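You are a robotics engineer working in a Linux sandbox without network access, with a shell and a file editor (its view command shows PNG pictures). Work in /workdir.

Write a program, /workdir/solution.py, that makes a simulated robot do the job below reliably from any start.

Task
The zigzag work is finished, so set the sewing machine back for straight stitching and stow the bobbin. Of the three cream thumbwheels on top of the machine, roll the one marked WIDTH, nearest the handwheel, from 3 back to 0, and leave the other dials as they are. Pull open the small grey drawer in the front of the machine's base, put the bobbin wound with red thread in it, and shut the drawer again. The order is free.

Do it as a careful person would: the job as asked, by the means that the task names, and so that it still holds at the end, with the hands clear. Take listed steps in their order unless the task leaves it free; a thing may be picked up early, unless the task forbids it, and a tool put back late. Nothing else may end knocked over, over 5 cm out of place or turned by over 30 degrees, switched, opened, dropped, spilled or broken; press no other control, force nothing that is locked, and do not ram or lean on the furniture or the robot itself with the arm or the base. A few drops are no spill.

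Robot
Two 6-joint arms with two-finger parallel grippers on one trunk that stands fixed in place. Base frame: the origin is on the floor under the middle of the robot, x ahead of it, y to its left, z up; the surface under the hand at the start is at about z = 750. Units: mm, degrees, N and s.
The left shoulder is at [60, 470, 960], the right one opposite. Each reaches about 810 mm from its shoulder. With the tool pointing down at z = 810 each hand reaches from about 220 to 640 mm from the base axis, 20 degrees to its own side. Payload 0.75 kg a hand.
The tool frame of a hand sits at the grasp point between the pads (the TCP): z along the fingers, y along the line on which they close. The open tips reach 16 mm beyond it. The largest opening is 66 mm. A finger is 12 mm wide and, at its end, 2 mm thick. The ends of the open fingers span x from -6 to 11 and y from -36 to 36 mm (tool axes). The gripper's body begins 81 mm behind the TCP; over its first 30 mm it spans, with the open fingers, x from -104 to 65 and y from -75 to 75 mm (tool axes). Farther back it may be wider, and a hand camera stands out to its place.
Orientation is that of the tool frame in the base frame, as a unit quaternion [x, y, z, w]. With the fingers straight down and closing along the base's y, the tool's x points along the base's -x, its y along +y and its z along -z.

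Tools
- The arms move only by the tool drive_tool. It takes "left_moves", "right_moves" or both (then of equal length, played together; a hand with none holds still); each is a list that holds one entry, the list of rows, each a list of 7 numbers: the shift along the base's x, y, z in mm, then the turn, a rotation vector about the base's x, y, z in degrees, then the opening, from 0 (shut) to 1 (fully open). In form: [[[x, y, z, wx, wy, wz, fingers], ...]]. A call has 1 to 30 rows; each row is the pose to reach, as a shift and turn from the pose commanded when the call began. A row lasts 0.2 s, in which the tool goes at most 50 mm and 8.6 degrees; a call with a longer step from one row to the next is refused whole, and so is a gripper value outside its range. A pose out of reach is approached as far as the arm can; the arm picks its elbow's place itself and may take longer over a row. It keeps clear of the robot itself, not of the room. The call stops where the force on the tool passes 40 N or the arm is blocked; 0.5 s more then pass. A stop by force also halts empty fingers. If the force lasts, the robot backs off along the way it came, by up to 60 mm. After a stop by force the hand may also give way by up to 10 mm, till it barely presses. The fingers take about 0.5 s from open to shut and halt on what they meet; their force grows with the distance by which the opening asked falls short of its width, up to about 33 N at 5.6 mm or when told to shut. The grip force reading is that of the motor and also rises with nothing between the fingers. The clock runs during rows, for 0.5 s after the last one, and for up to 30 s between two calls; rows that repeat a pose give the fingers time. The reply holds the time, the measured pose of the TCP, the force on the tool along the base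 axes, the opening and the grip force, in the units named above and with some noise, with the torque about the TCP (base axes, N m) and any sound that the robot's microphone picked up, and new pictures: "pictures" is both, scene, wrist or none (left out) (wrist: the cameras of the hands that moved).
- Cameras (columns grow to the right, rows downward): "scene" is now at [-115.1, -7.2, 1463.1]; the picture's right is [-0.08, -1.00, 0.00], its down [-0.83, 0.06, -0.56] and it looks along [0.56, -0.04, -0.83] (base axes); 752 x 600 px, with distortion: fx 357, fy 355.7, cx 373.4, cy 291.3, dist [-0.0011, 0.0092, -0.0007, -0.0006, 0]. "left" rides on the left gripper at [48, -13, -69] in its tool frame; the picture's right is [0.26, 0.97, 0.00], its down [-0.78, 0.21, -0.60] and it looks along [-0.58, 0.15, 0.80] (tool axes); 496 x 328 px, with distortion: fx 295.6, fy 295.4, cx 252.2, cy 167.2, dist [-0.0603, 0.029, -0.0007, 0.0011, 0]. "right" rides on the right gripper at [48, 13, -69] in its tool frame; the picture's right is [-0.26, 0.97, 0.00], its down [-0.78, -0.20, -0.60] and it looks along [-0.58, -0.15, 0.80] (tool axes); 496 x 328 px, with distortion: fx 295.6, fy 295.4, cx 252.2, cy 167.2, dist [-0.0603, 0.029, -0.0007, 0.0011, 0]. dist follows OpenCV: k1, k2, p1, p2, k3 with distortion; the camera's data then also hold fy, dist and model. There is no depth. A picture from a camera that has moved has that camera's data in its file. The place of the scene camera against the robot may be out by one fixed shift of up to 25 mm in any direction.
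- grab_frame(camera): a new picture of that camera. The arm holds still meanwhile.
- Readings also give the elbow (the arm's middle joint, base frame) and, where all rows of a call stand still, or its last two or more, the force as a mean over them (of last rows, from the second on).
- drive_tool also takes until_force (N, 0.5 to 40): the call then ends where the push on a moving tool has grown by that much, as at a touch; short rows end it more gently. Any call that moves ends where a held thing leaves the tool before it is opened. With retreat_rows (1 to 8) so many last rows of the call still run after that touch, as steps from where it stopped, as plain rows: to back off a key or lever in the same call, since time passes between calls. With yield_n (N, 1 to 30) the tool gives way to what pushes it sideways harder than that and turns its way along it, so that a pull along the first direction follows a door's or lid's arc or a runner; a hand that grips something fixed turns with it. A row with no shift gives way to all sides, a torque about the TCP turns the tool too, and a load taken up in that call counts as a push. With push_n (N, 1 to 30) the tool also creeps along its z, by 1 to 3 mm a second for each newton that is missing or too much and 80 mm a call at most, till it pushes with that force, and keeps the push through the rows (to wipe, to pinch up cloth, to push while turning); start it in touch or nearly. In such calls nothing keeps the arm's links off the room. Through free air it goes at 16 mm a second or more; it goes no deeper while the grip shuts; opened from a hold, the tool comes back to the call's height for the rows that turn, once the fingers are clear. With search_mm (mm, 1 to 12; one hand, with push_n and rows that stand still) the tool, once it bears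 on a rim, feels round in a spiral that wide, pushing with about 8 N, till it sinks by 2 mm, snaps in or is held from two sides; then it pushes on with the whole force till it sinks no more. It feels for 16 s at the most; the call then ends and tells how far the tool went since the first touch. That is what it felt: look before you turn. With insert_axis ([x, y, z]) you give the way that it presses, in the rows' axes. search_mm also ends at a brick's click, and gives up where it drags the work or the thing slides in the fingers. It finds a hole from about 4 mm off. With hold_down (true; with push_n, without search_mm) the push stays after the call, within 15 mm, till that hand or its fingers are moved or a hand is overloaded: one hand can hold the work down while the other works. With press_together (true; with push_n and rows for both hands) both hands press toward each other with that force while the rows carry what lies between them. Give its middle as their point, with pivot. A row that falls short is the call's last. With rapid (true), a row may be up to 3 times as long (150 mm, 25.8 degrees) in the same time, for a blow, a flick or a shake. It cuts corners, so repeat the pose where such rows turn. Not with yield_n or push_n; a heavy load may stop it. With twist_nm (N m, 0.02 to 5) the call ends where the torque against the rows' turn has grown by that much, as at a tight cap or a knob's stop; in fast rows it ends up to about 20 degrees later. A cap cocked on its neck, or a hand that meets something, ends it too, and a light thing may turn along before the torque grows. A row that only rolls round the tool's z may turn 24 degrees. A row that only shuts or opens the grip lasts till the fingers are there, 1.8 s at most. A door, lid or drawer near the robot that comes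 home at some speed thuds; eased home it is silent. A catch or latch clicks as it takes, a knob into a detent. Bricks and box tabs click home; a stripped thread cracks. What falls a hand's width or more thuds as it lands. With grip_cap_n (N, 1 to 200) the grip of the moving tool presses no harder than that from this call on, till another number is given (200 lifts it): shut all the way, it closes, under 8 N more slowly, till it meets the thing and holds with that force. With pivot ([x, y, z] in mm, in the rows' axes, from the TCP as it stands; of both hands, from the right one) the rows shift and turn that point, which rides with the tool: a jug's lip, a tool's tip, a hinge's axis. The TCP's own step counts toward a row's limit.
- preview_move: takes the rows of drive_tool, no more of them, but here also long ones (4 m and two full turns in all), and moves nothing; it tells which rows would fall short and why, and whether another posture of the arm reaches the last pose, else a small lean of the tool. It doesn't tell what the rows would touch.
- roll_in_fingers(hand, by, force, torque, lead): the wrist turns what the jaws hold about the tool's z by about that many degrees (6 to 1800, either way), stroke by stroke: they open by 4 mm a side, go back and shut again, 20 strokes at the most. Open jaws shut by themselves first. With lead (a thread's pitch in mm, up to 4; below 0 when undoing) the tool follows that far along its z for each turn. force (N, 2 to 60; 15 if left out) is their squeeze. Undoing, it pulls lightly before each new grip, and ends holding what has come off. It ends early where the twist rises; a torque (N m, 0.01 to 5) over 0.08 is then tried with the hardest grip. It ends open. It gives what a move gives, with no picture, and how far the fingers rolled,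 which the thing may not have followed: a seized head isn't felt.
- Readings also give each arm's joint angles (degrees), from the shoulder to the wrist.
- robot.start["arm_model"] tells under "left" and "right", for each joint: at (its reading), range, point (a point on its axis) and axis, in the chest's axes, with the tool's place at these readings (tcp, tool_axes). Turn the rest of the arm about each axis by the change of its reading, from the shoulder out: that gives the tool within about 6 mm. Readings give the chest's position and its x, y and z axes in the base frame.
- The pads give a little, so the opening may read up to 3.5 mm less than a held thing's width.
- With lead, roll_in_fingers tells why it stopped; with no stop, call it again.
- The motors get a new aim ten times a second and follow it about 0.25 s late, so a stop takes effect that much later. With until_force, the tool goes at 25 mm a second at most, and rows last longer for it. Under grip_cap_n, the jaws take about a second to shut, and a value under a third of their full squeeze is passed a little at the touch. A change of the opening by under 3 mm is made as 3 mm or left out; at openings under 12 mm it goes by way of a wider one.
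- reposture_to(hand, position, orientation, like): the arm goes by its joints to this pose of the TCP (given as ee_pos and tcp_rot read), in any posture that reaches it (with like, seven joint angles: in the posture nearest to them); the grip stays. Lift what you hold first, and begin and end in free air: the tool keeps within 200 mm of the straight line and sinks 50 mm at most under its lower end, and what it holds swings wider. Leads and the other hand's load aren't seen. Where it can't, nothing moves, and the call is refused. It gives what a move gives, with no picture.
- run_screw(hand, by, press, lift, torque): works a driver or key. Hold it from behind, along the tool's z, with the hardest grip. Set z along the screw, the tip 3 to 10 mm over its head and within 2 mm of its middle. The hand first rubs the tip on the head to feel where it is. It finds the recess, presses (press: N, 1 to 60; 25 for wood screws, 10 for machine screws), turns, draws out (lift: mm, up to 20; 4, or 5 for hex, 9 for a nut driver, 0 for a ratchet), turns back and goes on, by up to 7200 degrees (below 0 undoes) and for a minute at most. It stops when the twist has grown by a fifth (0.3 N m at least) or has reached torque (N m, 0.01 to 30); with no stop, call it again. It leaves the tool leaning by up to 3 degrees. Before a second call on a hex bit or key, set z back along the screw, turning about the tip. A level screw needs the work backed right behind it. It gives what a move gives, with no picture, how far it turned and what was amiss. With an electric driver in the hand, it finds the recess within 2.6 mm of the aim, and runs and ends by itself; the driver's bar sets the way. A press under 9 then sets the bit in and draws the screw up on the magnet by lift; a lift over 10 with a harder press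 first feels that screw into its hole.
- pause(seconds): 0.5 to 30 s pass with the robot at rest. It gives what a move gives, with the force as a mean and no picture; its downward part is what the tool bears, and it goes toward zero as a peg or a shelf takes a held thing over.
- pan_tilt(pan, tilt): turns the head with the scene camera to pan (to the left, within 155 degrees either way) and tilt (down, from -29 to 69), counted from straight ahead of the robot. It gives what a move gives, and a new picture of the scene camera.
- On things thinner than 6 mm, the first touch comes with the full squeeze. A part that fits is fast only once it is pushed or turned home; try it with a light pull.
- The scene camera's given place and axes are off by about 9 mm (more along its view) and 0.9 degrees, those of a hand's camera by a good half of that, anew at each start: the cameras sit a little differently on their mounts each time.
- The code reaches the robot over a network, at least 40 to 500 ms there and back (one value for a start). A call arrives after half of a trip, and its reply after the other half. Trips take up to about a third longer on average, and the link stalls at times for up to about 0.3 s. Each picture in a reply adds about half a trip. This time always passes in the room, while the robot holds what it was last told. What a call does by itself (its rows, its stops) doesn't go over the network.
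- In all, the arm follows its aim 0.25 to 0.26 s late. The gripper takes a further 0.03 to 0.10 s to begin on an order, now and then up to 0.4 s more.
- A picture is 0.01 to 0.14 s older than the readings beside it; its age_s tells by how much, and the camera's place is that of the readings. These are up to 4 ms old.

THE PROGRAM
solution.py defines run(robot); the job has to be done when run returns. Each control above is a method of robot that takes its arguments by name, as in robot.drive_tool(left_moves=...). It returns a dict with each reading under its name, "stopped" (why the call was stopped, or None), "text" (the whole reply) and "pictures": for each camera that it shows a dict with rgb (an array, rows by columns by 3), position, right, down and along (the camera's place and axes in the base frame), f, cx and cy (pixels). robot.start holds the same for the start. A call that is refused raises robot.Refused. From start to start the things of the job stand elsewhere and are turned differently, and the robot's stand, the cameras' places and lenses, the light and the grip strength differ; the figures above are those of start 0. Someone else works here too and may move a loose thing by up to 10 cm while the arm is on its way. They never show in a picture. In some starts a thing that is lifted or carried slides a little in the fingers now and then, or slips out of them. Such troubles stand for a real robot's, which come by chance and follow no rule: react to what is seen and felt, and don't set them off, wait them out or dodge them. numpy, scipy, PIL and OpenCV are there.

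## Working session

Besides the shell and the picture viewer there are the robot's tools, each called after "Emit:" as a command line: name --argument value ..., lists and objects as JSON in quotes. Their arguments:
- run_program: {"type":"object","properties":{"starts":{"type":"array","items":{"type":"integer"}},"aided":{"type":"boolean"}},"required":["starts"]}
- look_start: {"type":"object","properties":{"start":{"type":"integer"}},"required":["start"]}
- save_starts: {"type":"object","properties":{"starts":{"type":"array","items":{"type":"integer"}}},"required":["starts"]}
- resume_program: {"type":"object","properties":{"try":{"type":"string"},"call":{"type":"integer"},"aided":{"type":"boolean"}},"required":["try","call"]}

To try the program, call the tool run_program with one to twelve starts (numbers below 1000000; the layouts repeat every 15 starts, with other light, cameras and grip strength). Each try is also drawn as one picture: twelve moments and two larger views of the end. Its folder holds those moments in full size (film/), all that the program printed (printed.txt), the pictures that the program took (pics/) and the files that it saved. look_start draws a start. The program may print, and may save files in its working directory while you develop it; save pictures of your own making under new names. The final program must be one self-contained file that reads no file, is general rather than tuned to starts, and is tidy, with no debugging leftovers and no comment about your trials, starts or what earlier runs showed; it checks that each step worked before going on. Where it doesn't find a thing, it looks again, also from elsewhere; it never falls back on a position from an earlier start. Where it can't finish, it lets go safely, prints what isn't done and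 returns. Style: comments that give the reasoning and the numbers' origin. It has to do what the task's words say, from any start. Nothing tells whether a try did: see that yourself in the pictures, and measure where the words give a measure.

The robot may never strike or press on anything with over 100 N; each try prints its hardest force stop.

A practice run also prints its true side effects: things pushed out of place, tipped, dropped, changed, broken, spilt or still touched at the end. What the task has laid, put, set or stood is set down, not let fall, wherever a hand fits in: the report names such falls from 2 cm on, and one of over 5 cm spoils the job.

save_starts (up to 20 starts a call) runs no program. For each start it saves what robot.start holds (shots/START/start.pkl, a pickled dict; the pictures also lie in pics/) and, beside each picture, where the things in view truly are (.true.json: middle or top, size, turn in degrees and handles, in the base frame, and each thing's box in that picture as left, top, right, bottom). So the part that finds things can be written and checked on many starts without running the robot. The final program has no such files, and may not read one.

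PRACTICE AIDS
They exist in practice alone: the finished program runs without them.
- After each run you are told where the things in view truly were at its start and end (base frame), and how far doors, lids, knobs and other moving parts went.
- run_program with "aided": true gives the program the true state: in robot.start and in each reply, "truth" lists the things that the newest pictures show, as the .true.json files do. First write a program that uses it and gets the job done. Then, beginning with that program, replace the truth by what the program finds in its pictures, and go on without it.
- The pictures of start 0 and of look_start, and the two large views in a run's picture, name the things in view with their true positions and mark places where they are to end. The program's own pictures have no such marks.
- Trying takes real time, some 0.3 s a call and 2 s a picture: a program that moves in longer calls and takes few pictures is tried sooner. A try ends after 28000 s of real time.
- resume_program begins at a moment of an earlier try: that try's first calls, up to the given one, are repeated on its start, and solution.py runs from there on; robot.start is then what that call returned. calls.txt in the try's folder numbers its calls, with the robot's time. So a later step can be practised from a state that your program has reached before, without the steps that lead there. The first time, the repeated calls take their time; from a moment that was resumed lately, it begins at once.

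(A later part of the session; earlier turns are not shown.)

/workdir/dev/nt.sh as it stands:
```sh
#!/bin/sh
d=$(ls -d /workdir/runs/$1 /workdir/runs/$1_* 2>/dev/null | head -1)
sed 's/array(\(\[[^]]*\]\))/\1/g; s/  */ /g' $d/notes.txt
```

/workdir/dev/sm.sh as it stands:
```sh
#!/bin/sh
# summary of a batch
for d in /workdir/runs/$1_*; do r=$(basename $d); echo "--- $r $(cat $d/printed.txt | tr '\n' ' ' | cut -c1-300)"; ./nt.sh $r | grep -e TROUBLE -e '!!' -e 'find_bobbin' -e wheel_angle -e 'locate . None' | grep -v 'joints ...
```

Emit:
run_program --starts '[100,101,102,103,104,105,106,107,108,109,110,111]'

```text
start 100: the program ran to its end; ended at 203 s after 94 calls; force stops 0; side effects: none; picture: runs/018_start100/film.png
truly, at the start (base frame, mm): stitch width dial middle [459.0, -93.0, 1020.0], turned to 43.8 degrees (shut 0.0, open 88.0); accessory drawer middle [466.0, 25.0, 778.0], slid to 0.0 (shut 0.0, open 95.0); bobbin middle [450.0, 307.0, 756.0], turned 165.0 degrees; thread take-up lever middle [441.0, 151.0, 1022.0], slid to 0.0 (shut 0.0, open 34.0); thread tension dial middle [458.0, 105.0, 1020.0], turned to 41.1 degrees (shut 0.0, open 110.0); needle position dial middle [458.0, 18.0, 1020.0], turned to 24.0 degrees (shut 0.0, open 48.0); spool cap middle [528.0, -2.0, 1042.0], turned -91.0 degrees; carrying handle middle [541.0, 8.0, 1040.0], turned to -0.0 degrees (shut 0.0, open 90.0); spool pin middle [528.0, -23.0, 1042.0], turned to -0.0 degrees (shut 0.0, open 80.0); thread spool middle [528.0, -34.0, 1041.0], turned -180.0 degrees; stitch length dial middle [431.0, -90.0, 984.0], turned to 100.0 degrees (shut 0.0, open 200.0); handwheel middle [504.0, -203.0, 987.0], turned to -0.0 degrees (shut 0.0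, open 360.0); winder spindle middle [494.0, -112.0, 1054.0], turned to 0.0 degrees (shut 0.0, open 360.0); sewing pedal middle [449.0, -400.0, 787.0], turned to -0.0 degrees (shut 0.0, open 12.0); reverse lever middle [432.0, -73.0, 910.0], slid to -0.0 (shut 0.0, open 20.0); bobbin cover middle [440.0, 141.0, 822.0], slid to 0.0 (shut 0.0, open 32.0)
truly, at the end (base frame, mm): stitch width dial middle [459.0, -93.0, 1020.0], turned to -0.0 degrees (shut 0.0, open 88.0); accessory drawer middle [466.0, 24.0, 778.0], slid to 0.0 (shut 0.0, open 95.0); handwheel middle [506.0, -203.0, 987.0], turned to -0.0 degrees (shut 0.0, open 360.0); sewing pedal middle [449.0, -400.0, 787.0], turned to -0.0 degrees (shut 0.0, open 12.0); winder spindle middle [494.0, -113.0, 1054.0], turned to 0.0 degrees (shut 0.0, open 360.0); thread tension dial middle [458.0, 104.0, 1020.0], turned to 41.1 degrees (shut 0.0, open 110.0); foot control middle [450.0, -400.0, 763.0], turned -90.0 degrees; stitch length dial middle [432.0, -91.0, 984.0], turned to 100.0 degrees (shut 0.0, open 200.0); felt pen middle [289.0, 650.0, 756.0], turned -90.0 degrees; pen cap middle [228.0, 650.0, 757.0], turned -90.0 degrees
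truly, parts that move: stitch width dial turns from 0 (shut) to 88 (open) degrees: 43.8 at the start, 0 to 43.8 on the way, -0 at the end; accessory drawer slides from 0 (shut) to 95 (open) mm: 0 at the start, 0 to 82 on the way, 0 at the end; thread take-up lever slides from 0 (shut) to 34 (open) mm: 0 at the start, 0 to 0.1 on the way, 0.1 at the end; thread tension dial turns from 0 (shut) to 110 (open) degrees: 41.1 at the start, 41.1 to 41.1 on the way, 41.1 at the end; needle position dial turns from 0 (shut) to 48 (open) degrees: 24 at the start, 24 to 24 on the way, 24 at the end; carrying handle turns from 0 (shut) to 90 (open) degrees: -0 at the start, -0 to -0 on the way, -0 at the end; spool pin turns from 0 (shut) to 80 (open) degrees: -0 at the start, -0 to -0 on the way, -0 at the end; stitch length dial turns from 0 (shut) to 200 (open) degrees: 100 at the start, 100 to 100 on the way, 100 at the end

start 101: the program ran to its end; ended at 237 s after 98 calls; force stops 0; side effects: none; picture: runs/018_start101/film.png
truly, at the start (base frame, mm): stitch width dial middle [459.0, -93.0, 1020.0], turned to 43.8 degrees (shut 0.0, open 88.0); accessory drawer middle [466.0, 25.0, 778.0], slid to 0.0 (shut 0.0, open 95.0); bobbin middle [466.0, 289.0, 756.0], turned -120.0 degrees; handwheel middle [504.0, -203.0, 987.0], turned to -0.0 degrees (shut 0.0, open 360.0); sewing pedal middle [449.0, -400.0, 787.0], turned to -0.0 degrees (shut 0.0, open 12.0); winder spindle middle [494.0, -112.0, 1054.0], turned to 0.0 degrees (shut 0.0, open 360.0); thread tension dial middle [458.0, 105.0, 1020.0], turned to 41.1 degrees (shut 0.0, open 110.0); foot control middle [450.0, -400.0, 763.0], turned -90.0 degrees; stitch length dial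 middle [431.0, -90.0, 984.0], turned to 100.0 degrees (shut 0.0, open 200.0); felt pen middle [289.0, 650.0, 756.0], turned -90.0 degrees; pen cap middle [228.0, 650.0, 757.0], turned -90.0 degrees
truly, at the end (base frame, mm): stitch width dial middle [459.0, -92.0, 1020.0], turned to 0.0 degrees (shut 0.0, open 88.0); accessory drawer middle [466.0, 25.0, 778.0], slid to 0.0 (shut 0.0, open 95.0); handwheel middle [504.0, -202.0, 987.0], turned to 0.0 degrees (shut 0.0, open 360.0); sewing pedal middle [449.0, -400.0, 787.0], turned to -0.0 degrees (shut 0.0, open 12.0); winder spindle middle [494.0, -112.0, 1054.0], turned to 0.0 degrees (shut 0.0, open 360.0); thread tension dial middle [458.0, 105.0, 1020.0], turned to 41.1 degrees (shut 0.0, open 110.0); foot control middle [450.0, -400.0, 763.0], turned -90.0 degrees; felt pen middle [289.0, 650.0, 756.0], turned -90.0 degrees; stitch length dial middle [431.0, -90.0, 984.0], turned to 100.0 degrees (shut 0.0, open 200.0); pen cap middle [228.0, 650.0, 757.0], turned -90.0 degrees
truly, parts that move: stitch width dial turns from 0 (shut) to 88 (open) degrees: 43.8 at the start, 0 to 43.8 on the way, 0 at the end; accessory drawer slides from 0 (shut) to 95 (open) mm: 0 at the start, 0 to 90.3 on the way, 0 at the end; handwheel turns from 0 (shut) to 360 (open) degrees: -0 at the start, -0 to -0 on the way, 0 at the end; sewing pedal turns from 0 (shut) to 12 (open) degrees: -0 at the start, -0 to -0 on the way, -0 at the end; winder spindle turns from 0 (shut) to 360 (open) degrees: 0 at the start, 0 to 0 on the way, 0 at the end; thread tension dial turns from 0 (shut) to 110 (open) degrees: 41.1 at the start, 41.1 to 41.1 on the way, 41.1 at the end; stitch length dial turns from 0 (shut) to 200 (open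) degrees: 100 at the start, 100 to 100 on the way, 100 at the end; needle position dial turns from 0 (shut) to 48 (open) degrees: 24 at the start, 24 to 24 on the way, 24 at the end

start 102: the program ran to its end; ended at 231 s after 94 calls; force stops 0; side effects: none; picture: runs/018_start102/film.png
truly, at the start (base frame, mm): stitch width dial middle [409.0, -93.0, 1020.0], turned to 43.8 degrees (shut 0.0, open 88.0); accessory drawer middle [416.0, 25.0, 778.0], slid to 0.0 (shut 0.0, open 95.0); bobbin middle [405.0, 356.0, 756.0], turned 93.0 degrees; handwheel middle [454.0, -203.0, 987.0], turned to -0.0 degrees (shut 0.0, open 360.0); sewing pedal middle [399.0, -400.0, 787.0], turned to -0.0 degrees (shut 0.0, open 12.0); winder spindle middle [444.0, -112.0, 1054.0], turned to 0.0 degrees (shut 0.0, open 360.0); thread tension dial middle [408.0, 105.0, 1020.0], turned to 41.1 degrees (shut 0.0, open 110.0); foot control middle [400.0, -400.0, 763.0], turned -90.0 degrees; stitch length dial middle [381.0, -90.0, 984.0], turned to 100.0 degrees (shut 0.0, open 200.0); power switch middle [435.0, -196.0, 855.0], slid to -0.0 (shut 0.0, open 9.0); stitch selector dial middle [381.0, -121.0, 904.0], turned to 60.0 degrees (shut 0.0, open 180.0); felt pen middle [239.0, 650.0, 756.0], turned -90.0 degrees
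truly, at the end (base frame, mm): stitch width dial middle [409.0, -93.0, 1020.0], turned to -0.0 degrees (shut 0.0, open 88.0); accessory drawer middle [416.0, 25.0, 778.0], slid to -0.0 (shut 0.0, open 95.0); handwheel middle [455.0, -203.0, 987.0], turned to 0.0 degrees (shut 0.0, open 360.0); sewing pedal middle [399.0, -400.0, 787.0], turned to -0.0 degrees (shut 0.0, open 12.0); winder spindle middle [444.0, -112.0, 1054.0], turned to -0.0 degrees (shut 0.0, open 360.0); thread tension dial middle [408.0, 105.0, 1020.0], turned to 41.1 degrees (shut 0.0, open 110.0); foot control middle [400.0, -400.0, 763.0], turned -90.0 degrees; stitch length dial middle [381.0, -90.0, 984.0], turned to 100.0 degrees (shut 0.0, open 200.0); power switch middle [436.0, -196.0, 855.0], slid to -0.0 (shut 0.0, open 9.0); stitch selector dial middle [381.0, -121.0, 904.0], turned to 60.0 degrees (shut 0.0, open 180.0); felt pen middle [239.0, 650.0, 756.0], turned -90.0 degrees
truly, parts that move: stitch width dial turns from 0 (shut) to 88 (open) degrees: 43.8 at the start, 0 to 43.8 on the way, -0 at the end; accessory drawer slides from 0 (shut) to 95 (open) mm: 0 at the start, 0 to 91.2 on the way, -0 at the end; handwheel turns from 0 (shut) to 360 (open) degrees: -0 at the start, -0 to -0 on the way, 0 at the end; sewing pedal turns from 0 (shut) to 12 (open) degrees: -0 at the start, -0 to -0 on the way, -0 at the end; winder spindle turns from 0 (shut) to 360 (open) degrees: 0 at the start, 0 to 0 on the way, -0 at the end; thread tension dial turns from 0 (shut) to 110 (open) degrees: 41.1 at the start, 41.1 to 41.1 on the way, 41.1 at the end; stitch length dial turns from 0 (shut) to 200 (open) degrees: 100 at the start, 100 to 100 on the way, 100 at the end; power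 switch slides from 0 (shut) to 9 (open) mm: -0 at the start, -0 to -0 on the way, -0 at the end

start 103: the program ran to its end; ended at 183 s after 91 calls; force stops 0; side effects: none; picture: runs/018_start103/film.png
truly, at the start (base frame, mm): stitch width dial middle [459.0, -93.0, 1020.0], turned to 43.8 degrees (shut 0.0, open 88.0); accessory drawer middle [466.0, 25.0, 778.0], slid to 0.0 (shut 0.0, open 95.0); bobbin middle [437.0, 276.0, 756.0], turned 109.0 degrees; handwheel middle [504.0, -203.0, 987.0], turned to -0.0 degrees (shut 0.0, open 360.0); sewing pedal middle [449.0, -400.0, 787.0], turned to -0.0 degrees (shut 0.0, open 12.0); thread tension dial middle [458.0, 105.0, 1020.0], turned to 41.1 degrees (shut 0.0, open 110.0); winder spindle middle [494.0, -112.0, 1054.0], turned to 0.0 degrees (shut 0.0, open 360.0); foot control middle [450.0, -400.0, 763.0], turned -90.0 degrees; felt pen middle [289.0, 650.0, 756.0], turned -90.0 degrees; stitch length dial middle [431.0, -90.0, 984.0], turned to 100.0 degrees (shut 0.0, open 200.0); pen cap middle [228.0, 650.0, 757.0], turned -90.0 degrees
truly, at the end (base frame, mm): stitch width dial middle [459.0, -93.0, 1020.0], turned to -0.0 degrees (shut 0.0, open 88.0); accessory drawer middle [466.0, 25.0, 778.0], slid to 0.0 (shut 0.0, open 95.0); handwheel middle [505.0, -203.0, 987.0], turned to 0.0 degrees (shut 0.0, open 360.0); sewing pedal middle [449.0, -400.0, 787.0], turned to -0.0 degrees (shut 0.0, open 12.0); thread tension dial middle [458.0, 105.0, 1020.0], turned to 41.1 degrees (shut 0.0, open 110.0); winder spindle middle [494.0, -113.0, 1054.0], turned to 0.0 degrees (shut 0.0, open 360.0); foot control middle [450.0, -400.0, 763.0], turned -90.0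 degrees; felt pen middle [289.0, 650.0, 756.0], turned -90.0 degrees; stitch length dial middle [431.0, -90.0, 984.0], turned to 100.0 degrees (shut 0.0, open 200.0); pen cap middle [228.0, 650.0, 757.0], turned -90.0 degrees
truly, parts that move: stitch width dial turns from 0 (shut) to 88 (open) degrees: 43.8 at the start, 0 to 43.8 on the way, -0 at the end; accessory drawer slides from 0 (shut) to 95 (open) mm: 0 at the start, 0 to 88.7 on the way, 0 at the end; handwheel turns from 0 (shut) to 360 (open) degrees: -0 at the start, -0 to -0 on the way, 0 at the end; sewing pedal turns from 0 (shut) to 12 (open) degrees: -0 at the start, -0 to -0 on the way, -0 at the end; thread tension dial turns from 0 (shut) to 110 (open) degrees: 41.1 at the start, 41.1 to 41.1 on the way, 41.1 at the end; winder spindle turns from 0 (shut) to 360 (open) degrees: 0 at the start, 0 to 0 on the way, 0 at the end; stitch length dial turns from 0 (shut) to 200 (open) degrees: 100 at the start, 100 to 100 on the way, 100 at the end; needle position dial turns from 0 (shut) to 48 (open) degrees: 24 at the start, 24 to 24 on the way, 24 at the end

start 104: the program ran to its end; ended at 206 s after 90 calls; force stops 0; side effects: none; picture: runs/018_start104/film.png
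truly, at the start (base frame, mm): stitch width dial middle [409.0, -43.0, 1020.0], turned to 43.8 degrees (shut 0.0, open 88.0); accessory drawer middle [416.0, 75.0, 778.0], slid to 0.0 (shut 0.0, open 95.0); bobbin middle [391.0, 367.0, 756.0], turned -128.0 degrees; thread take-up lever middle [391.0, 201.0, 1022.0], slid to 0.0 (shut 0.0, open 34.0); thread tension dial middle [408.0, 155.0, 1020.0], turned to 41.1 degrees (shut 0.0, open 110.0); needle position dial middle [408.0, 68.0, 1020.0], turned to 24.0 degrees (shut 0.0, open 48.0); spool cap middle [478.0, 48.0, 1042.0], turned -91.0 degrees; carrying handle middle [491.0, 58.0, 1040.0], turned to -0.0 degrees (shut 0.0, open 90.0); spool pin middle [478.0, 27.0, 1042.0], turned to -0.0 degrees (shut 0.0, open 80.0); thread spool middle [478.0, 16.0, 1041.0], turned -180.0 degrees; winder spindle middle [444.0, -62.0, 1054.0], turned to 0.0 degrees (shut 0.0, open 360.0); stitch length dial middle [381.0, -40.0, 984.0], turned to 100.0 degrees (shut 0.0, open 200.0); reverse lever middle [382.0, -23.0, 910.0], slid to -0.0 (shut 0.0, open 20.0); presser foot middle [450.0, 191.0, 855.0], slid to 8.0 (shut 0.0, open 9.0); sewing machine middle [450.0, 50.0, 902.0], turned -90.0 degrees; handwheel middle [454.0, -153.0, 987.0], turned to -0.0 degrees (shut 0.0, open 360.0)
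truly, at the end (base frame, mm): stitch width dial middle [409.0, -43.0, 1020.0], turned to -0.0 degrees (shut 0.0, open 88.0); accessory drawer middle [416.0, 75.0, 778.0], slid to 0.0 (shut 0.0, open 95.0); thread tension dial middle [408.0, 155.0, 1020.0], turned to 41.1 degrees (shut 0.0, open 110.0); handwheel middle [455.0, -153.0, 987.0], turned to 0.0 degrees (shut 0.0, open 360.0); sewing pedal middle [399.0, -350.0, 787.0], turned to -0.0 degrees (shut 0.0, open 12.0); foot control middle [400.0, -350.0, 763.0], turned -90.0 degrees; presser foot middle [450.0, 191.0, 855.0], slid to 8.0 (shut 0.0, open 9.0); needle position dial middle [409.0, 68.0, 1020.0], turned to 24.0 degrees (shut 0.0, open 48.0); winder spindle middle [444.0, -63.0, 1054.0], turned to -0.0 degrees (shut 0.0, open 360.0); bobbin cover middle [390.0, 191.0, 822.0], slid to 0.0 (shut 0.0, open 32.0)
truly, parts that move: stitch width dial turns from 0 (shut) to 88 (open) degrees: 43.8 at the start, 0 to 43.8 on the way, -0 at the end; accessory drawer slides from 0 (shut) to 95 (open) mm: 0 at the start, 0 to 83.2 on the way, 0 at the end; thread take-up lever slides from 0 (shut) to 34 (open) mm: 0 at the start, 0 to 0.1 on the way, 0.1 at the end; thread tension dial turns from 0 (shut) to 110 (open) degrees: 41.1 at the start, 41.1 to 41.1 on the way, 41.1 at the end; needle position dial turns from 0 (shut) to 48 (open) degrees: 24 at the start, 24 to 24 on the way, 24 at the end; carrying handle turns from 0 (shut) to 90 (open) degrees: -0 at the start, -0 to -0 on the way, -0 at the end; spool pin turns from 0 (shut) to 80 (open) degrees: -0 at the start, -0 to -0 on the way, -0 at the end; winder spindle turns from 0 (shut) to 360 (open) degrees: 0 at the start, 0 to 0 on the way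, -0 at the end

start 105: the program ran to its end; ended at 187 s after 93 calls; force stops 0; side effects: none; picture: runs/018_start105/film.png
truly, at the start (base frame, mm): stitch width dial middle [409.0, -93.0, 1020.0], turned to 43.8 degrees (shut 0.0, open 88.0); accessory drawer middle [416.0, 25.0, 778.0], slid to 0.0 (shut 0.0, open 95.0); bobbin middle [399.0, 322.0, 756.0], turned 144.0 degrees; handwheel middle [454.0, -203.0, 987.0], turned to 0.0 degrees (shut 0.0, open 360.0); sewing pedal middle [399.0, -400.0, 787.0], turned to -0.0 degrees (shut 0.0, open 12.0); winder spindle middle [444.0, -112.0, 1054.0], turned to 0.0 degrees (shut 0.0, open 360.0); thread tension dial middle [408.0, 105.0, 1020.0], turned to 41.1 degrees (shut 0.0, open 110.0); foot control middle [400.0, -400.0, 763.0], turned -90.0 degrees; stitch length dial middle [381.0, -90.0, 984.0], turned to 100.0 degrees (shut 0.0, open 200.0); power switch middle [435.0, -196.0, 855.0], slid to -0.0 (shut 0.0, open 9.0); stitch selector dial middle [381.0, -121.0, 904.0], turned to 60.0 degrees (shut 0.0, open 180.0); felt pen middle [239.0, 650.0, 756.0], turned -90.0 degrees
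truly, at the end (base frame, mm): stitch width dial middle [409.0, -92.0, 1020.0], turned to -0.0 degrees (shut 0.0, open 88.0); accessory drawer middle [416.0, 25.0, 778.0], slid to 0.0 (shut 0.0, open 95.0); handwheel middle [454.0, -202.0, 987.0], turned to 0.0 degrees (shut 0.0, open 360.0); sewing pedal middle [399.0, -400.0, 787.0], turned to -0.0 degrees (shut 0.0, open 12.0); winder spindle middle [444.0, -112.0, 1054.0], turned to 0.0 degrees (shut 0.0, open 360.0); thread tension dial middle [408.0, 105.0, 1020.0], turned to 41.1 degrees (shut 0.0, open 110.0); foot control middle [400.0, -400.0, 763.0], turned -90.0 degrees; stitch length dial middle [381.0, -90.0, 984.0], turned to 100.0 degrees (shut 0.0, open 200.0); power switch middle [435.0, -195.0, 855.0], slid to -0.0 (shut 0.0, open 9.0); stitch selector dial middle [381.0, -121.0, 904.0], turned to 60.0 degrees (shut 0.0, open 180.0); felt pen middle [239.0, 650.0, 756.0], turned -90.0 degrees
truly, parts that move: stitch width dial turns from 0 (shut) to 88 (open) degrees: 43.8 at the start, -0 to 43.8 on the way, -0 at the end; accessory drawer slides from 0 (shut) to 95 (open) mm: 0 at the start, 0 to 87.1 on the way, 0 at the end; handwheel turns from 0 (shut) to 360 (open) degrees: 0 at the start, 0 to 0 on the way, 0 at the end; sewing pedal turns from 0 (shut) to 12 (open) degrees: -0 at the start, -0 to -0 on the way, -0 at the end; winder spindle turns from 0 (shut) to 360 (open) degrees: 0 at the start, 0 to 0 on the way, 0 at the end; thread tension dial turns from 0 (shut) to 110 (open) degrees: 41.1 at the start, 41.1 to 41.1 on the way, 41.1 at the end; stitch length dial turns from 0 (shut) to 200 (open) degrees: 100 at the start, 100 to 100 on the way, 100 at the end; power switch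 slides from 0 (shut) to 9 (open) mm: -0 at the start, -0 to -0 on the way, -0 at the end

start 106: the program ran to its end; ended at 222 s after 96 calls; force stops 0; side effects: none; picture: runs/018_start106/film.png
truly, at the start (base frame, mm): stitch width dial middle [459.0, -93.0, 1020.0], turned to 43.8 degrees (shut 0.0, open 88.0); accessory drawer middle [466.0, 25.0, 778.0], slid to 0.0 (shut 0.0, open 95.0); bobbin middle [435.0, 315.0, 756.0], turned 24.0 degrees; handwheel middle [504.0, -203.0, 987.0], turned to -0.0 degrees (shut 0.0, open 360.0); sewing pedal middle [449.0, -400.0, 787.0], turned to -0.0 degrees (shut 0.0, open 12.0); winder spindle middle [494.0, -112.0, 1054.0], turned to 0.0 degrees (shut 0.0, open 360.0); thread tension dial middle [458.0, 105.0, 1020.0], turned to 41.1 degrees (shut 0.0, open 110.0); foot control middle [450.0, -400.0, 763.0], turned -90.0 degrees; stitch length dial middle [431.0, -90.0, 984.0], turned to 100.0 degrees (shut 0.0, open 200.0); felt pen middle [289.0, 650.0, 756.0], turned -90.0 degrees; pen cap middle [228.0, 650.0, 757.0], turned -90.0 degrees; power switch middle [485.0, -196.0, 855.0], slid to -0.0 (shut 0.0, open 9.0); stitch selector dial middle [431.0, -121.0, 904.0], turned to 60.0 degrees (shut 0.0, open 180.0)
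truly, at the end (base frame, mm): stitch width dial middle [459.0, -93.0, 1020.0], turned to -0.0 degrees (shut 0.0, open 88.0); accessory drawer middle [466.0, 25.0, 778.0], slid to 0.0 (shut 0.0, open 95.0); handwheel middle [505.0, -203.0, 987.0], turned to 0.0 degrees (shut 0.0, open 360.0); sewing pedal middle [449.0, -400.0, 787.0], turned to -0.0 degrees (shut 0.0, open 12.0); winder spindle middle [494.0, -112.0, 1054.0], turned to -0.0 degrees (shut 0.0, open 360.0); thread tension dial middle [458.0, 105.0, 1020.0], turned to 41.1 degrees (shut 0.0, open 110.0); foot control middle [450.0, -400.0, 763.0], turned -90.0 degrees; stitch length dial middle [431.0, -90.0, 984.0], turned to 100.0 degrees (shut 0.0, open 200.0); felt pen middle [289.0, 650.0, 756.0], turned -90.0 degrees; pen cap middle [228.0, 650.0, 757.0], turned -90.0 degrees; power switch middle [486.0, -196.0, 855.0], slid to -0.0 (shut 0.0, open 9.0)
truly, parts that move: stitch width dial turns from 0 (shut) to 88 (open) degrees: 43.8 at the start, 0 to 43.8 on the way, -0 at the end; accessory drawer slides from 0 (shut) to 95 (open) mm: 0 at the start, 0 to 87.5 on the way, 0 at the end; handwheel turns from 0 (shut) to 360 (open) degrees: -0 at the start, -0 to -0 on the way, 0 at the end; sewing pedal turns from 0 (shut) to 12 (open) degrees: -0 at the start, -0 to -0 on the way, -0 at the end; winder spindle turns from 0 (shut) to 360 (open) degrees: 0 at the start, 0 to 0 on the way, -0 at the end; thread tension dial turns from 0 (shut) to 110 (open) degrees: 41.1 at the start, 41.1 to 41.1 on the way, 41.1 at the end; stitch length dial turns from 0 (shut) to 200 (open) degrees: 100 at the start, 100 to 100 on the way, 100 at the end; power switch slides from 0 (shut) to 9 (open) mm: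 -0 at the start, -0 to -0 on the way, -0 at the end

start 107: the program ran to its end; ended at 187 s after 93 calls; force stops 0; side effects: none; picture: runs/018_start107/film.png
truly, at the start (base frame, mm): stitch width dial middle [459.0, -93.0, 1020.0], turned to 43.8 degrees (shut 0.0, open 88.0); accessory drawer middle [466.0, 25.0, 778.0], slid to 0.0 (shut 0.0, open 95.0); bobbin middle [468.0, 368.0, 756.0], turned -63.0 degrees; handwheel middle [504.0, -203.0, 987.0], turned to -0.0 degrees (shut 0.0, open 360.0); sewing pedal middle [449.0, -400.0, 787.0], turned to -0.0 degrees (shut 0.0, open 12.0); winder spindle middle [494.0, -112.0, 1054.0], turned to 0.0 degrees (shut 0.0, open 360.0); thread tension dial middle [458.0, 105.0, 1020.0], turned to 41.1 degrees (shut 0.0, open 110.0); foot control middle [450.0, -400.0, 763.0], turned -90.0 degrees; stitch length dial middle [431.0, -90.0, 984.0], turned to 100.0 degrees (shut 0.0, open 200.0); felt pen middle [289.0, 650.0, 756.0], turned -90.0 degrees; pen cap middle [228.0, 650.0, 757.0], turned -90.0 degrees; power switch middle [485.0, -196.0, 855.0], slid to -0.0 (shut 0.0, open 9.0)
truly, at the end (base frame, mm): stitch width dial middle [459.0, -93.0, 1020.0], turned to 0.1 degrees (shut 0.0, open 88.0); accessory drawer middle [466.0, 25.0, 778.0], slid to -0.0 (shut 0.0, open 95.0); handwheel middle [505.0, -203.0, 987.0], turned to 0.0 degrees (shut 0.0, open 360.0); sewing pedal middle [449.0, -400.0, 787.0], turned to -0.0 degrees (shut 0.0, open 12.0); winder spindle middle [494.0, -112.0, 1054.0], turned to -0.0 degrees (shut 0.0, open 360.0); thread tension dial middle [458.0, 105.0, 1020.0], turned to 41.1 degrees (shut 0.0, open 110.0); foot control middle [450.0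, -400.0, 763.0], turned -90.0 degrees; felt pen middle [289.0, 650.0, 756.0], turned -90.0 degrees; stitch length dial middle [431.0, -90.0, 984.0], turned to 100.0 degrees (shut 0.0, open 200.0); pen cap middle [228.0, 650.0, 757.0], turned -90.0 degrees
truly, parts that move: stitch width dial turns from 0 (shut) to 88 (open) degrees: 43.8 at the start, 0 to 43.8 on the way, 0.1 at the end; accessory drawer slides from 0 (shut) to 95 (open) mm: 0 at the start, 0 to 84.1 on the way, -0 at the end; handwheel turns from 0 (shut) to 360 (open) degrees: -0 at the start, -0 to -0 on the way, 0 at the end; sewing pedal turns from 0 (shut) to 12 (open) degrees: -0 at the start, -0 to -0 on the way, -0 at the end; winder spindle turns from 0 (shut) to 360 (open) degrees: 0 at the start, 0 to 0 on the way, -0 at the end; thread tension dial turns from 0 (shut) to 110 (open) degrees: 41.1 at the start, 41.1 to 41.1 on the way, 41.1 at the end; stitch length dial turns from 0 (shut) to 200 (open) degrees: 100 at the start, 100 to 100 on the way, 100 at the end; power switch slides from 0 (shut) to 9 (open) mm: -0 at the start, -0 to -0 on the way, -0 at the end

start 108: the program ran to its end; ended at 210 s after 97 calls; force stops 0; side effects: none; picture: runs/018_start108/film.png
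truly, at the start (base frame, mm): stitch width dial middle [409.0, -93.0, 1020.0], turned to 43.8 degrees (shut 0.0, open 88.0); accessory drawer middle [416.0, 25.0, 778.0], slid to 0.0 (shut 0.0, open 95.0); bobbin middle [415.0, 309.0, 756.0], turned -125.0 degrees; handwheel middle [454.0, -203.0, 987.0], turned to -0.0 degrees (shut 0.0, open 360.0); sewing pedal middle [399.0, -400.0, 787.0], turned to -0.0 degrees (shut 0.0, open 12.0); winder spindle middle [444.0, -112.0, 1054.0], turned to 0.0 degrees (shut 0.0, open 360.0); thread tension dial middle [408.0, 105.0, 1020.0], turned to 41.1 degrees (shut 0.0, open 110.0); foot control middle [400.0, -400.0, 763.0], turned -90.0 degrees; stitch length dial middle [381.0, -90.0, 984.0], turned to 100.0 degrees (shut 0.0, open 200.0); power switch middle [435.0, -196.0, 855.0], slid to -0.0 (shut 0.0, open 9.0); stitch selector dial middle [381.0, -121.0, 904.0], turned to 60.0 degrees (shut 0.0, open 180.0); felt pen middle [239.0, 650.0, 756.0], turned -90.0 degrees
truly, at the end (base frame, mm): stitch width dial middle [409.0, -93.0, 1020.0], turned to -0.0 degrees (shut 0.0, open 88.0); accessory drawer middle [416.0, 25.0, 778.0], slid to 0.0 (shut 0.0, open 95.0); handwheel middle [455.0, -203.0, 987.0], turned to 0.0 degrees (shut 0.0, open 360.0); sewing pedal middle [399.0, -400.0, 787.0], turned to -0.0 degrees (shut 0.0, open 12.0); winder spindle middle [444.0, -112.0, 1054.0], turned to 0.0 degrees (shut 0.0, open 360.0); thread tension dial middle [408.0, 105.0, 1020.0], turned to 41.1 degrees (shut 0.0, open 110.0); foot control middle [400.0, -400.0, 763.0], turned -90.0 degrees; stitch length dial middle [381.0, -90.0, 984.0], turned to 100.0 degrees (shut 0.0, open 200.0); power switch middle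 [436.0, -196.0, 855.0], slid to -0.0 (shut 0.0, open 9.0); felt pen middle [239.0, 650.0, 756.0], turned -90.0 degrees; stitch selector dial middle [381.0, -121.0, 904.0], turned to 60.0 degrees (shut 0.0, open 180.0)
truly, parts that move: stitch width dial turns from 0 (shut) to 88 (open) degrees: 43.8 at the start, 0 to 43.8 on the way, -0 at the end; accessory drawer slides from 0 (shut) to 95 (open) mm: 0 at the start, 0 to 89.5 on the way, 0 at the end; handwheel turns from 0 (shut) to 360 (open) degrees: -0 at the start, -0 to -0 on the way, 0 at the end; sewing pedal turns from 0 (shut) to 12 (open) degrees: -0 at the start, -0 to -0 on the way, -0 at the end; winder spindle turns from 0 (shut) to 360 (open) degrees: 0 at the start, 0 to 0 on the way, 0 at the end; thread tension dial turns from 0 (shut) to 110 (open) degrees: 41.1 at the start, 41.1 to 41.1 on the way, 41.1 at the end; stitch length dial turns from 0 (shut) to 200 (open) degrees: 100 at the start, 100 to 100 on the way, 100 at the end; power switch slides from 0 (shut) to 9 (open) mm: -0 at the start, -0 to -0 on the way, -0 at the end

start 109: the program ran to its end; ended at 200 s after 90 calls; force stops 0; side effects: none; picture: runs/018_start109/film.png
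truly, at the start (base frame, mm): stitch width dial middle [459.0, -93.0, 1020.0], turned to 43.8 degrees (shut 0.0, open 88.0); accessory drawer middle [466.0, 25.0, 778.0], slid to 0.0 (shut 0.0, open 95.0); bobbin middle [455.0, 368.0, 756.0], turned 77.0 degrees; thread take-up lever middle [441.0, 151.0, 1022.0], slid to 0.0 (shut 0.0, open 34.0); thread tension dial middle [458.0, 105.0, 1020.0], turned to 41.1 degrees (shut 0.0, open 110.0); needle position dial middle [458.0, 18.0, 1020.0], turned to 24.0 degrees (shut 0.0, open 48.0); spool cap middle [528.0, -2.0, 1042.0], turned -91.0 degrees; carrying handle middle [541.0, 8.0, 1040.0], turned to -0.0 degrees (shut 0.0, open 90.0); spool pin middle [528.0, -23.0, 1042.0], turned to -0.0 degrees (shut 0.0, open 80.0); stitch length dial middle [431.0, -90.0, 984.0], turned to 100.0 degrees (shut 0.0, open 200.0); thread spool middle [528.0, -34.0, 1041.0], turned -180.0 degrees; winder spindle middle [494.0, -112.0, 1054.0], turned to 0.0 degrees (shut 0.0, open 360.0); handwheel middle [504.0, -203.0, 987.0], turned to -0.0 degrees (shut 0.0, open 360.0); reverse lever middle [432.0, -73.0, 910.0], slid to -0.0 (shut 0.0, open 20.0); sewing pedal middle [449.0, -400.0, 787.0], turned to -0.0 degrees (shut 0.0, open 12.0); sewing machine middle [500.0, 0.0, 902.0], turned -90.0 degrees
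truly, at the end (base frame, mm): stitch width dial middle [459.0, -92.0, 1020.0], turned to -0.0 degrees (shut 0.0, open 88.0); accessory drawer middle [466.0, 25.0, 778.0], slid to -0.0 (shut 0.0, open 95.0); handwheel middle [505.0, -203.0, 987.0], turned to -0.0 degrees (shut 0.0, open 360.0); sewing pedal middle [449.0, -400.0, 787.0], turned to -0.0 degrees (shut 0.0, open 12.0); thread tension dial middle [458.0, 105.0, 1020.0], turned to 41.1 degrees (shut 0.0, open 110.0); winder spindle middle [494.0, -112.0, 1054.0], turned to 0.0 degrees (shut 0.0, open 360.0); foot control middle [450.0, -400.0, 763.0], turned -90.0 degrees; felt pen middle [289.0, 650.0, 756.0], turned -90.0 degrees; stitch length dial middle [431.0, -90.0, 984.0], turned to 100.0 degrees (shut 0.0, open 200.0); pen cap middle [228.0, 650.0, 757.0], turned -90.0 degrees
truly, parts that move: stitch width dial turns from 0 (shut) to 88 (open) degrees: 43.8 at the start, 0 to 43.8 on the way, -0 at the end; accessory drawer slides from 0 (shut) to 95 (open) mm: 0 at the start, 0 to 84.5 on the way, -0 at the end; thread take-up lever slides from 0 (shut) to 34 (open) mm: 0 at the start, 0 to 0.1 on the way, 0.1 at the end; thread tension dial turns from 0 (shut) to 110 (open) degrees: 41.1 at the start, 41.1 to 41.1 on the way, 41.1 at the end; needle position dial turns from 0 (shut) to 48 (open) degrees: 24 at the start, 24 to 24 on the way, 24 at the end; carrying handle turns from 0 (shut) to 90 (open) degrees: -0 at the start, -0 to -0 on the way, -0 at the end; spool pin turns from 0 (shut) to 80 (open) degrees: -0 at the start, -0 to -0 on the way, -0 at the end; stitch length dial turns from 0 (shut) to 200 (open) degrees: 100 at the start, 100 to 100 on the way, 100 at the end

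start 110: the program ran to its end; ended at 233 s after 99 calls; force stops 0; side effects: none; picture: runs/018_start110/film.png
truly, at the start (base frame, mm): stitch width dial middle [459.0, -93.0, 1020.0], turned to 43.8 degrees (shut 0.0, open 88.0); accessory drawer middle [466.0, 25.0, 778.0], slid to 0.0 (shut 0.0, open 95.0); bobbin middle [469.0, 392.0, 756.0], turned 59.0 degrees; handwheel middle [504.0, -203.0, 987.0], turned to -0.0 degrees (shut 0.0, open 360.0); sewing pedal middle [449.0, -400.0, 787.0], turned to -0.0 degrees (shut 0.0, open 12.0); winder spindle middle [494.0, -112.0, 1054.0], turned to 0.0 degrees (shut 0.0, open 360.0); thread tension dial middle [458.0, 105.0, 1020.0], turned to 41.1 degrees (shut 0.0, open 110.0); foot control middle [450.0, -400.0, 763.0], turned -90.0 degrees; stitch length dial middle [431.0, -90.0, 984.0], turned to 100.0 degrees (shut 0.0, open 200.0); felt pen middle [289.0, 650.0, 756.0], turned -90.0 degrees; pen cap middle [228.0, 650.0, 757.0], turned -90.0 degrees; stitch selector dial middle [431.0, -121.0, 904.0], turned to 60.0 degrees (shut 0.0, open 180.0)
truly, at the end (base frame, mm): stitch width dial middle [459.0, -92.0, 1020.0], turned to -0.0 degrees (shut 0.0, open 88.0); accessory drawer middle [466.0, 25.0, 778.0], slid to 0.0 (shut 0.0, open 95.0); handwheel middle [504.0, -202.0, 987.0], turned to 0.0 degrees (shut 0.0, open 360.0); sewing pedal middle [449.0, -400.0, 787.0], turned to -0.0 degrees (shut 0.0, open 12.0); winder spindle middle [494.0, -112.0, 1054.0], turned to 0.0 degrees (shut 0.0, open 360.0); thread tension dial middle [458.0, 105.0, 1020.0], turned to 41.1 degrees (shut 0.0, open 110.0); foot control middle [450.0, -400.0, 763.0], turned -90.0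 degrees; stitch length dial middle [431.0, -90.0, 984.0], turned to 100.0 degrees (shut 0.0, open 200.0); felt pen middle [289.0, 650.0, 756.0], turned -90.0 degrees; pen cap middle [228.0, 650.0, 757.0], turned -90.0 degrees; power switch middle [485.0, -196.0, 855.0], slid to -0.0 (shut 0.0, open 9.0)
truly, parts that move: stitch width dial turns from 0 (shut) to 88 (open) degrees: 43.8 at the start, 0 to 43.8 on the way, -0 at the end; accessory drawer slides from 0 (shut) to 95 (open) mm: 0 at the start, 0 to 90.5 on the way, 0 at the end; handwheel turns from 0 (shut) to 360 (open) degrees: -0 at the start, -0 to -0 on the way, 0 at the end; sewing pedal turns from 0 (shut) to 12 (open) degrees: -0 at the start, -0 to -0 on the way, -0 at the end; winder spindle turns from 0 (shut) to 360 (open) degrees: 0 at the start, 0 to 0 on the way, 0 at the end; thread tension dial turns from 0 (shut) to 110 (open) degrees: 41.1 at the start, 41.1 to 41.1 on the way, 41.1 at the end; stitch length dial turns from 0 (shut) to 200 (open) degrees: 100 at the start, 100 to 100 on the way, 100 at the end; stitch selector dial turns from 0 (shut) to 180 (open) degrees: 60 at the start, 60 to 60 on the way, 60 at the end

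start 111: the program ran to its end; ended at 209 s after 94 calls; force stops 0; side effects: none; picture: runs/018_start111/film.png
truly, at the start (base frame, mm): stitch width dial middle [459.0, -93.0, 1020.0], turned to 43.8 degrees (shut 0.0, open 88.0); accessory drawer middle [466.0, 25.0, 778.0], slid to 0.0 (shut 0.0, open 95.0); bobbin middle [465.0, 388.0, 756.0], turned -131.0 degrees; handwheel middle [504.0, -203.0, 987.0], turned to -0.0 degrees (shut 0.0, open 360.0); sewing pedal middle [449.0, -400.0, 787.0], turned to -0.0 degrees (shut 0.0, open 12.0); winder spindle middle [494.0, -112.0, 1054.0], turned to 0.0 degrees (shut 0.0, open 360.0); thread tension dial middle [458.0, 105.0, 1020.0], turned to 41.1 degrees (shut 0.0, open 110.0); foot control middle [450.0, -400.0, 763.0], turned -90.0 degrees; stitch length dial middle [431.0, -90.0, 984.0], turned to 100.0 degrees (shut 0.0, open 200.0); felt pen middle [289.0, 650.0, 756.0], turned -90.0 degrees; pen cap middle [228.0, 650.0, 757.0], turned -90.0 degrees; power switch middle [485.0, -196.0, 855.0], slid to -0.0 (shut 0.0, open 9.0)
truly, at the end (base frame, mm): stitch width dial middle [459.0, -92.0, 1020.0], turned to -0.0 degrees (shut 0.0, open 88.0); accessory drawer middle [466.0, 25.0, 778.0], slid to 0.0 (shut 0.0, open 95.0); handwheel middle [504.0, -202.0, 987.0], turned to 0.0 degrees (shut 0.0, open 360.0); sewing pedal middle [449.0, -400.0, 787.0], turned to -0.0 degrees (shut 0.0, open 12.0); winder spindle middle [494.0, -112.0, 1054.0], turned to 0.0 degrees (shut 0.0, open 360.0); thread tension dial middle [458.0, 105.0, 1020.0], turned to 41.1 degrees (shut 0.0, open 110.0); foot control middle [450.0, -400.0, 763.0], turned -90.0 degrees; stitch length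 dial middle [431.0, -90.0, 984.0], turned to 100.0 degrees (shut 0.0, open 200.0); felt pen middle [289.0, 650.0, 756.0], turned -90.0 degrees; pen cap middle [228.0, 650.0, 757.0], turned -90.0 degrees
truly, parts that move: stitch width dial turns from 0 (shut) to 88 (open) degrees: 43.8 at the start, 0 to 43.8 on the way, -0 at the end; accessory drawer slides from 0 (shut) to 95 (open) mm: 0 at the start, 0 to 89.1 on the way, 0 at the end; handwheel turns from 0 (shut) to 360 (open) degrees: -0 at the start, -0 to -0 on the way, 0 at the end; sewing pedal turns from 0 (shut) to 12 (open) degrees: -0 at the start, -0 to -0 on the way, -0 at the end; winder spindle turns from 0 (shut) to 360 (open) degrees: 0 at the start, 0 to 0 on the way, 0 at the end; thread tension dial turns from 0 (shut) to 110 (open) degrees: 41.1 at the start, 41.1 to 41.1 on the way, 41.1 at the end; stitch length dial turns from 0 (shut) to 200 (open) degrees: 100 at the start, 100 to 100 on the way, 100 at the end; power switch slides from 0 (shut) to 9 (open) mm: -0 at the start, -0 to -0 on the way, -0 at the end
```

```bash
cd /workdir/dev && ./sm.sh 018; for r in /workdir/runs/018_*; do echo $(basename $r) $(./nt.sh $(basename $r) | grep -e "gap (0, 15)" -e "== open_drawer" -e "== shut_drawer" | cut -c1-60 | tr '\n' '|'); done
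```

```text
--- 018_start100 
 8 wheel_angle 15.5 
 20 wheel_angle 0.25 
 24 find_bobbin [-48. 307.8 0. ] head score 0.33 
 48 find_bobbin [-39.2 310.2 0. ] hand True) score 0.32 
 73 find_bobbin [61.9 -7.4 0. ] drawer score 1.02 
--- 018_start101 
 8 wheel_angle 15.0 
 19 wheel_angle -0.5 
 23 find_bobbin [-32.7 287.9 0. ] head score 0.24 
 49 find_bobbin [-31.7 277.4 0. ] hand True) score 0.35 
 75 find_bobbin [60.1 6.7 0. ] drawer score 1.03 
--- 018_start102 
 8 wheel_angle 15.25 
 18 wheel_angle 0.0 
 22 find_bobbin [-43.8 356.2 0. ] head score 0.28 
 48 find_bobbin [-46.2 348.2 0. ] hand True) score 0.36 
 73 find_bobbin [62.3 6.7 0. ] drawer score 1.13 
--- 018_start103 
 7 wheel_angle 14.25 
 17 wheel_angle -0.75 
 21 find_bobbin [-61.6 276.6 0. ] head score 0.34 
 47 find_bobbin [-61.1 275.6 0. ] hand True) score 0.41 
 71 find_bobbin [62.4 -0.3 0. ] drawer score 1.12 
--- 018_start104 
 8 wheel_angle 15.5 
 19 wheel_angle -1.25 
 23 find_bobbin [-60.6 318.5 0. ] head score 0.27 
 47 find_bobbin [-53.8 318.2 0. ] hand True) score 0.37 
 71 find_bobbin [62.6 -3.2 0. ] drawer score 1.00 
 82 !! ['heard: thud'] None
--- 018_start105 
 7 wheel_angle 15.0 
 17 wheel_angle 0.0 
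 21 find_bobbin [-50. 322. 0.] head score 0.29 
 47 find_bobbin [-49.4 319.5 0. ] hand True) score 0.28 
 72 find_bobbin [62.6 1.8 0. ] drawer score 1.03 
--- 018_start106 
 8 wheel_angle 16.0 
 21 wheel_angle 1.0 
 25 find_bobbin [-63.3 314.6 0. ] head score 0.24 
 50 find_bobbin [-61.2 312.1 0. ] hand True) score 0.36 
 76 find_bobbin [65.1 -0.7 0. ] drawer score 1.07 
--- 018_start107 
 8 wheel_angle 15.25 
 19 wheel_angle 0.0 
 23 find_bobbin [-30.9 368.9 0. ] head score 0.37 
 48 find_bobbin [-32.6 359.7 0. ] hand True) score 0.36 
 72 find_bobbin [63. 1.9 0. ] drawer score 1.07 
 85 !! ['heard: thud'] None
--- 018_start108 
 7 wheel_angle 14.75 
 18 wheel_angle -0.75 
 22 find_bobbin [-38.4 310.9 0. ] head score 0.23 
 49 find_bobbin [-39.6 308.4 0. ] hand True) score 0.33 
 73 find_bobbin [57.1 2.2 0. ] drawer score 1.01 
--- 018_start109 
 9 wheel_angle 14.5 
 19 wheel_angle 0.0 
 23 find_bobbin [-43. 367.5 0. ] head score 0.37 
 46 find_bobbin [-44. 360.5 0. ] hand True) score 0.38 
 70 find_bobbin [64.4 9.9 0. ] drawer score 0.94 
 82 !! ['heard: thud'] None
--- 018_start110 
 8 wheel_angle 15.0 
 18 wheel_angle 0.0 
 22 find_bobbin [-29.1 391.1 0. ] head score 0.31 
 50 find_bobbin [-27.6 386.6 0. ] hand True) score 0.37 
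 78 find_bobbin [62.2 8.3 0. ] drawer score 1.05 
 91 !! ['heard: thud'] None
--- 018_start111 
 7 wheel_angle 15.25 
 17 wheel_angle 0.5 
 21 find_bobbin [-34.6 387.5 0. ] head score 0.29 
 46 find_bobbin [-25.6 378. 0. ] hand True) score 0.38 
 73 find_bobbin [63.4 5.3 0. ] drawer score 1.13 
018_start100 41 == open_drawer None pulled 81.9 t 84.8| 58 gap (0, 15) 18.9 13.1| 90 == shut_drawer None pulled 0.5 t 189.7|
018_start101 42 == open_drawer None pulled 89.1 t 96.4| 59 gap (0, 15) 19.2 12.9| 94 == shut_drawer None pulled 0.8 t 223.4|
018_start102 41 == open_drawer None pulled 88.2 t 94.0| 58 gap (0, 15) 19.5 13.1| 90 == shut_drawer None pulled -0.2 t 216.3|
018_start103 40 == open_drawer None pulled 88.1 t 75.8| 56 gap (0, 15) 19.0 13.5| 87 == shut_drawer None pulled 0.3 t 170.7|
018_start104 40 == open_drawer None pulled 83.3 t 86.9| 56 gap (0, 15) 19.0 12.7| 86 == shut_drawer None pulled 0.5 t 193.0|
018_start105 41 == open_drawer None pulled 86.2 t 76.2| 57 gap (0, 15) 19.2 12.8| 89 == shut_drawer None pulled 0.1 t 174.4|
018_start106 43 == open_drawer None pulled 88.3 t 93.7| 60 gap (0, 15) 19.2 16.1| 92 == shut_drawer None pulled 0.5 t 208.5|
018_start107 41 == open_drawer None pulled 84.5 t 76.2| 58 gap (0, 15) 19.0 14.0| 89 == shut_drawer None pulled 1.2 t 175.0|
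018_start108 41 == open_drawer None pulled 89.0 t 82.9| 58 gap (0, 15) 18.9 15.7| 93 == shut_drawer None pulled 0.8 t 197.0|
018_start109 39 == open_drawer None pulled 82.6 t 82.0| 56 gap (0, 15) 19.2 13.3| 86 == shut_drawer None pulled 0.0 t 186.4|
018_start110 43 == open_drawer None pulled 88.4 t 95.3| 61 gap (0, 15) 19.0 12.8| 95 == shut_drawer None pulled 0.1 t 219.3|
018_start111 39 == open_drawer None pulled 88.6 t 83.0| 58 gap (0, 15) 19.5 12.2| 90 == shut_drawer None pulled 0.2 t 196.1|
```

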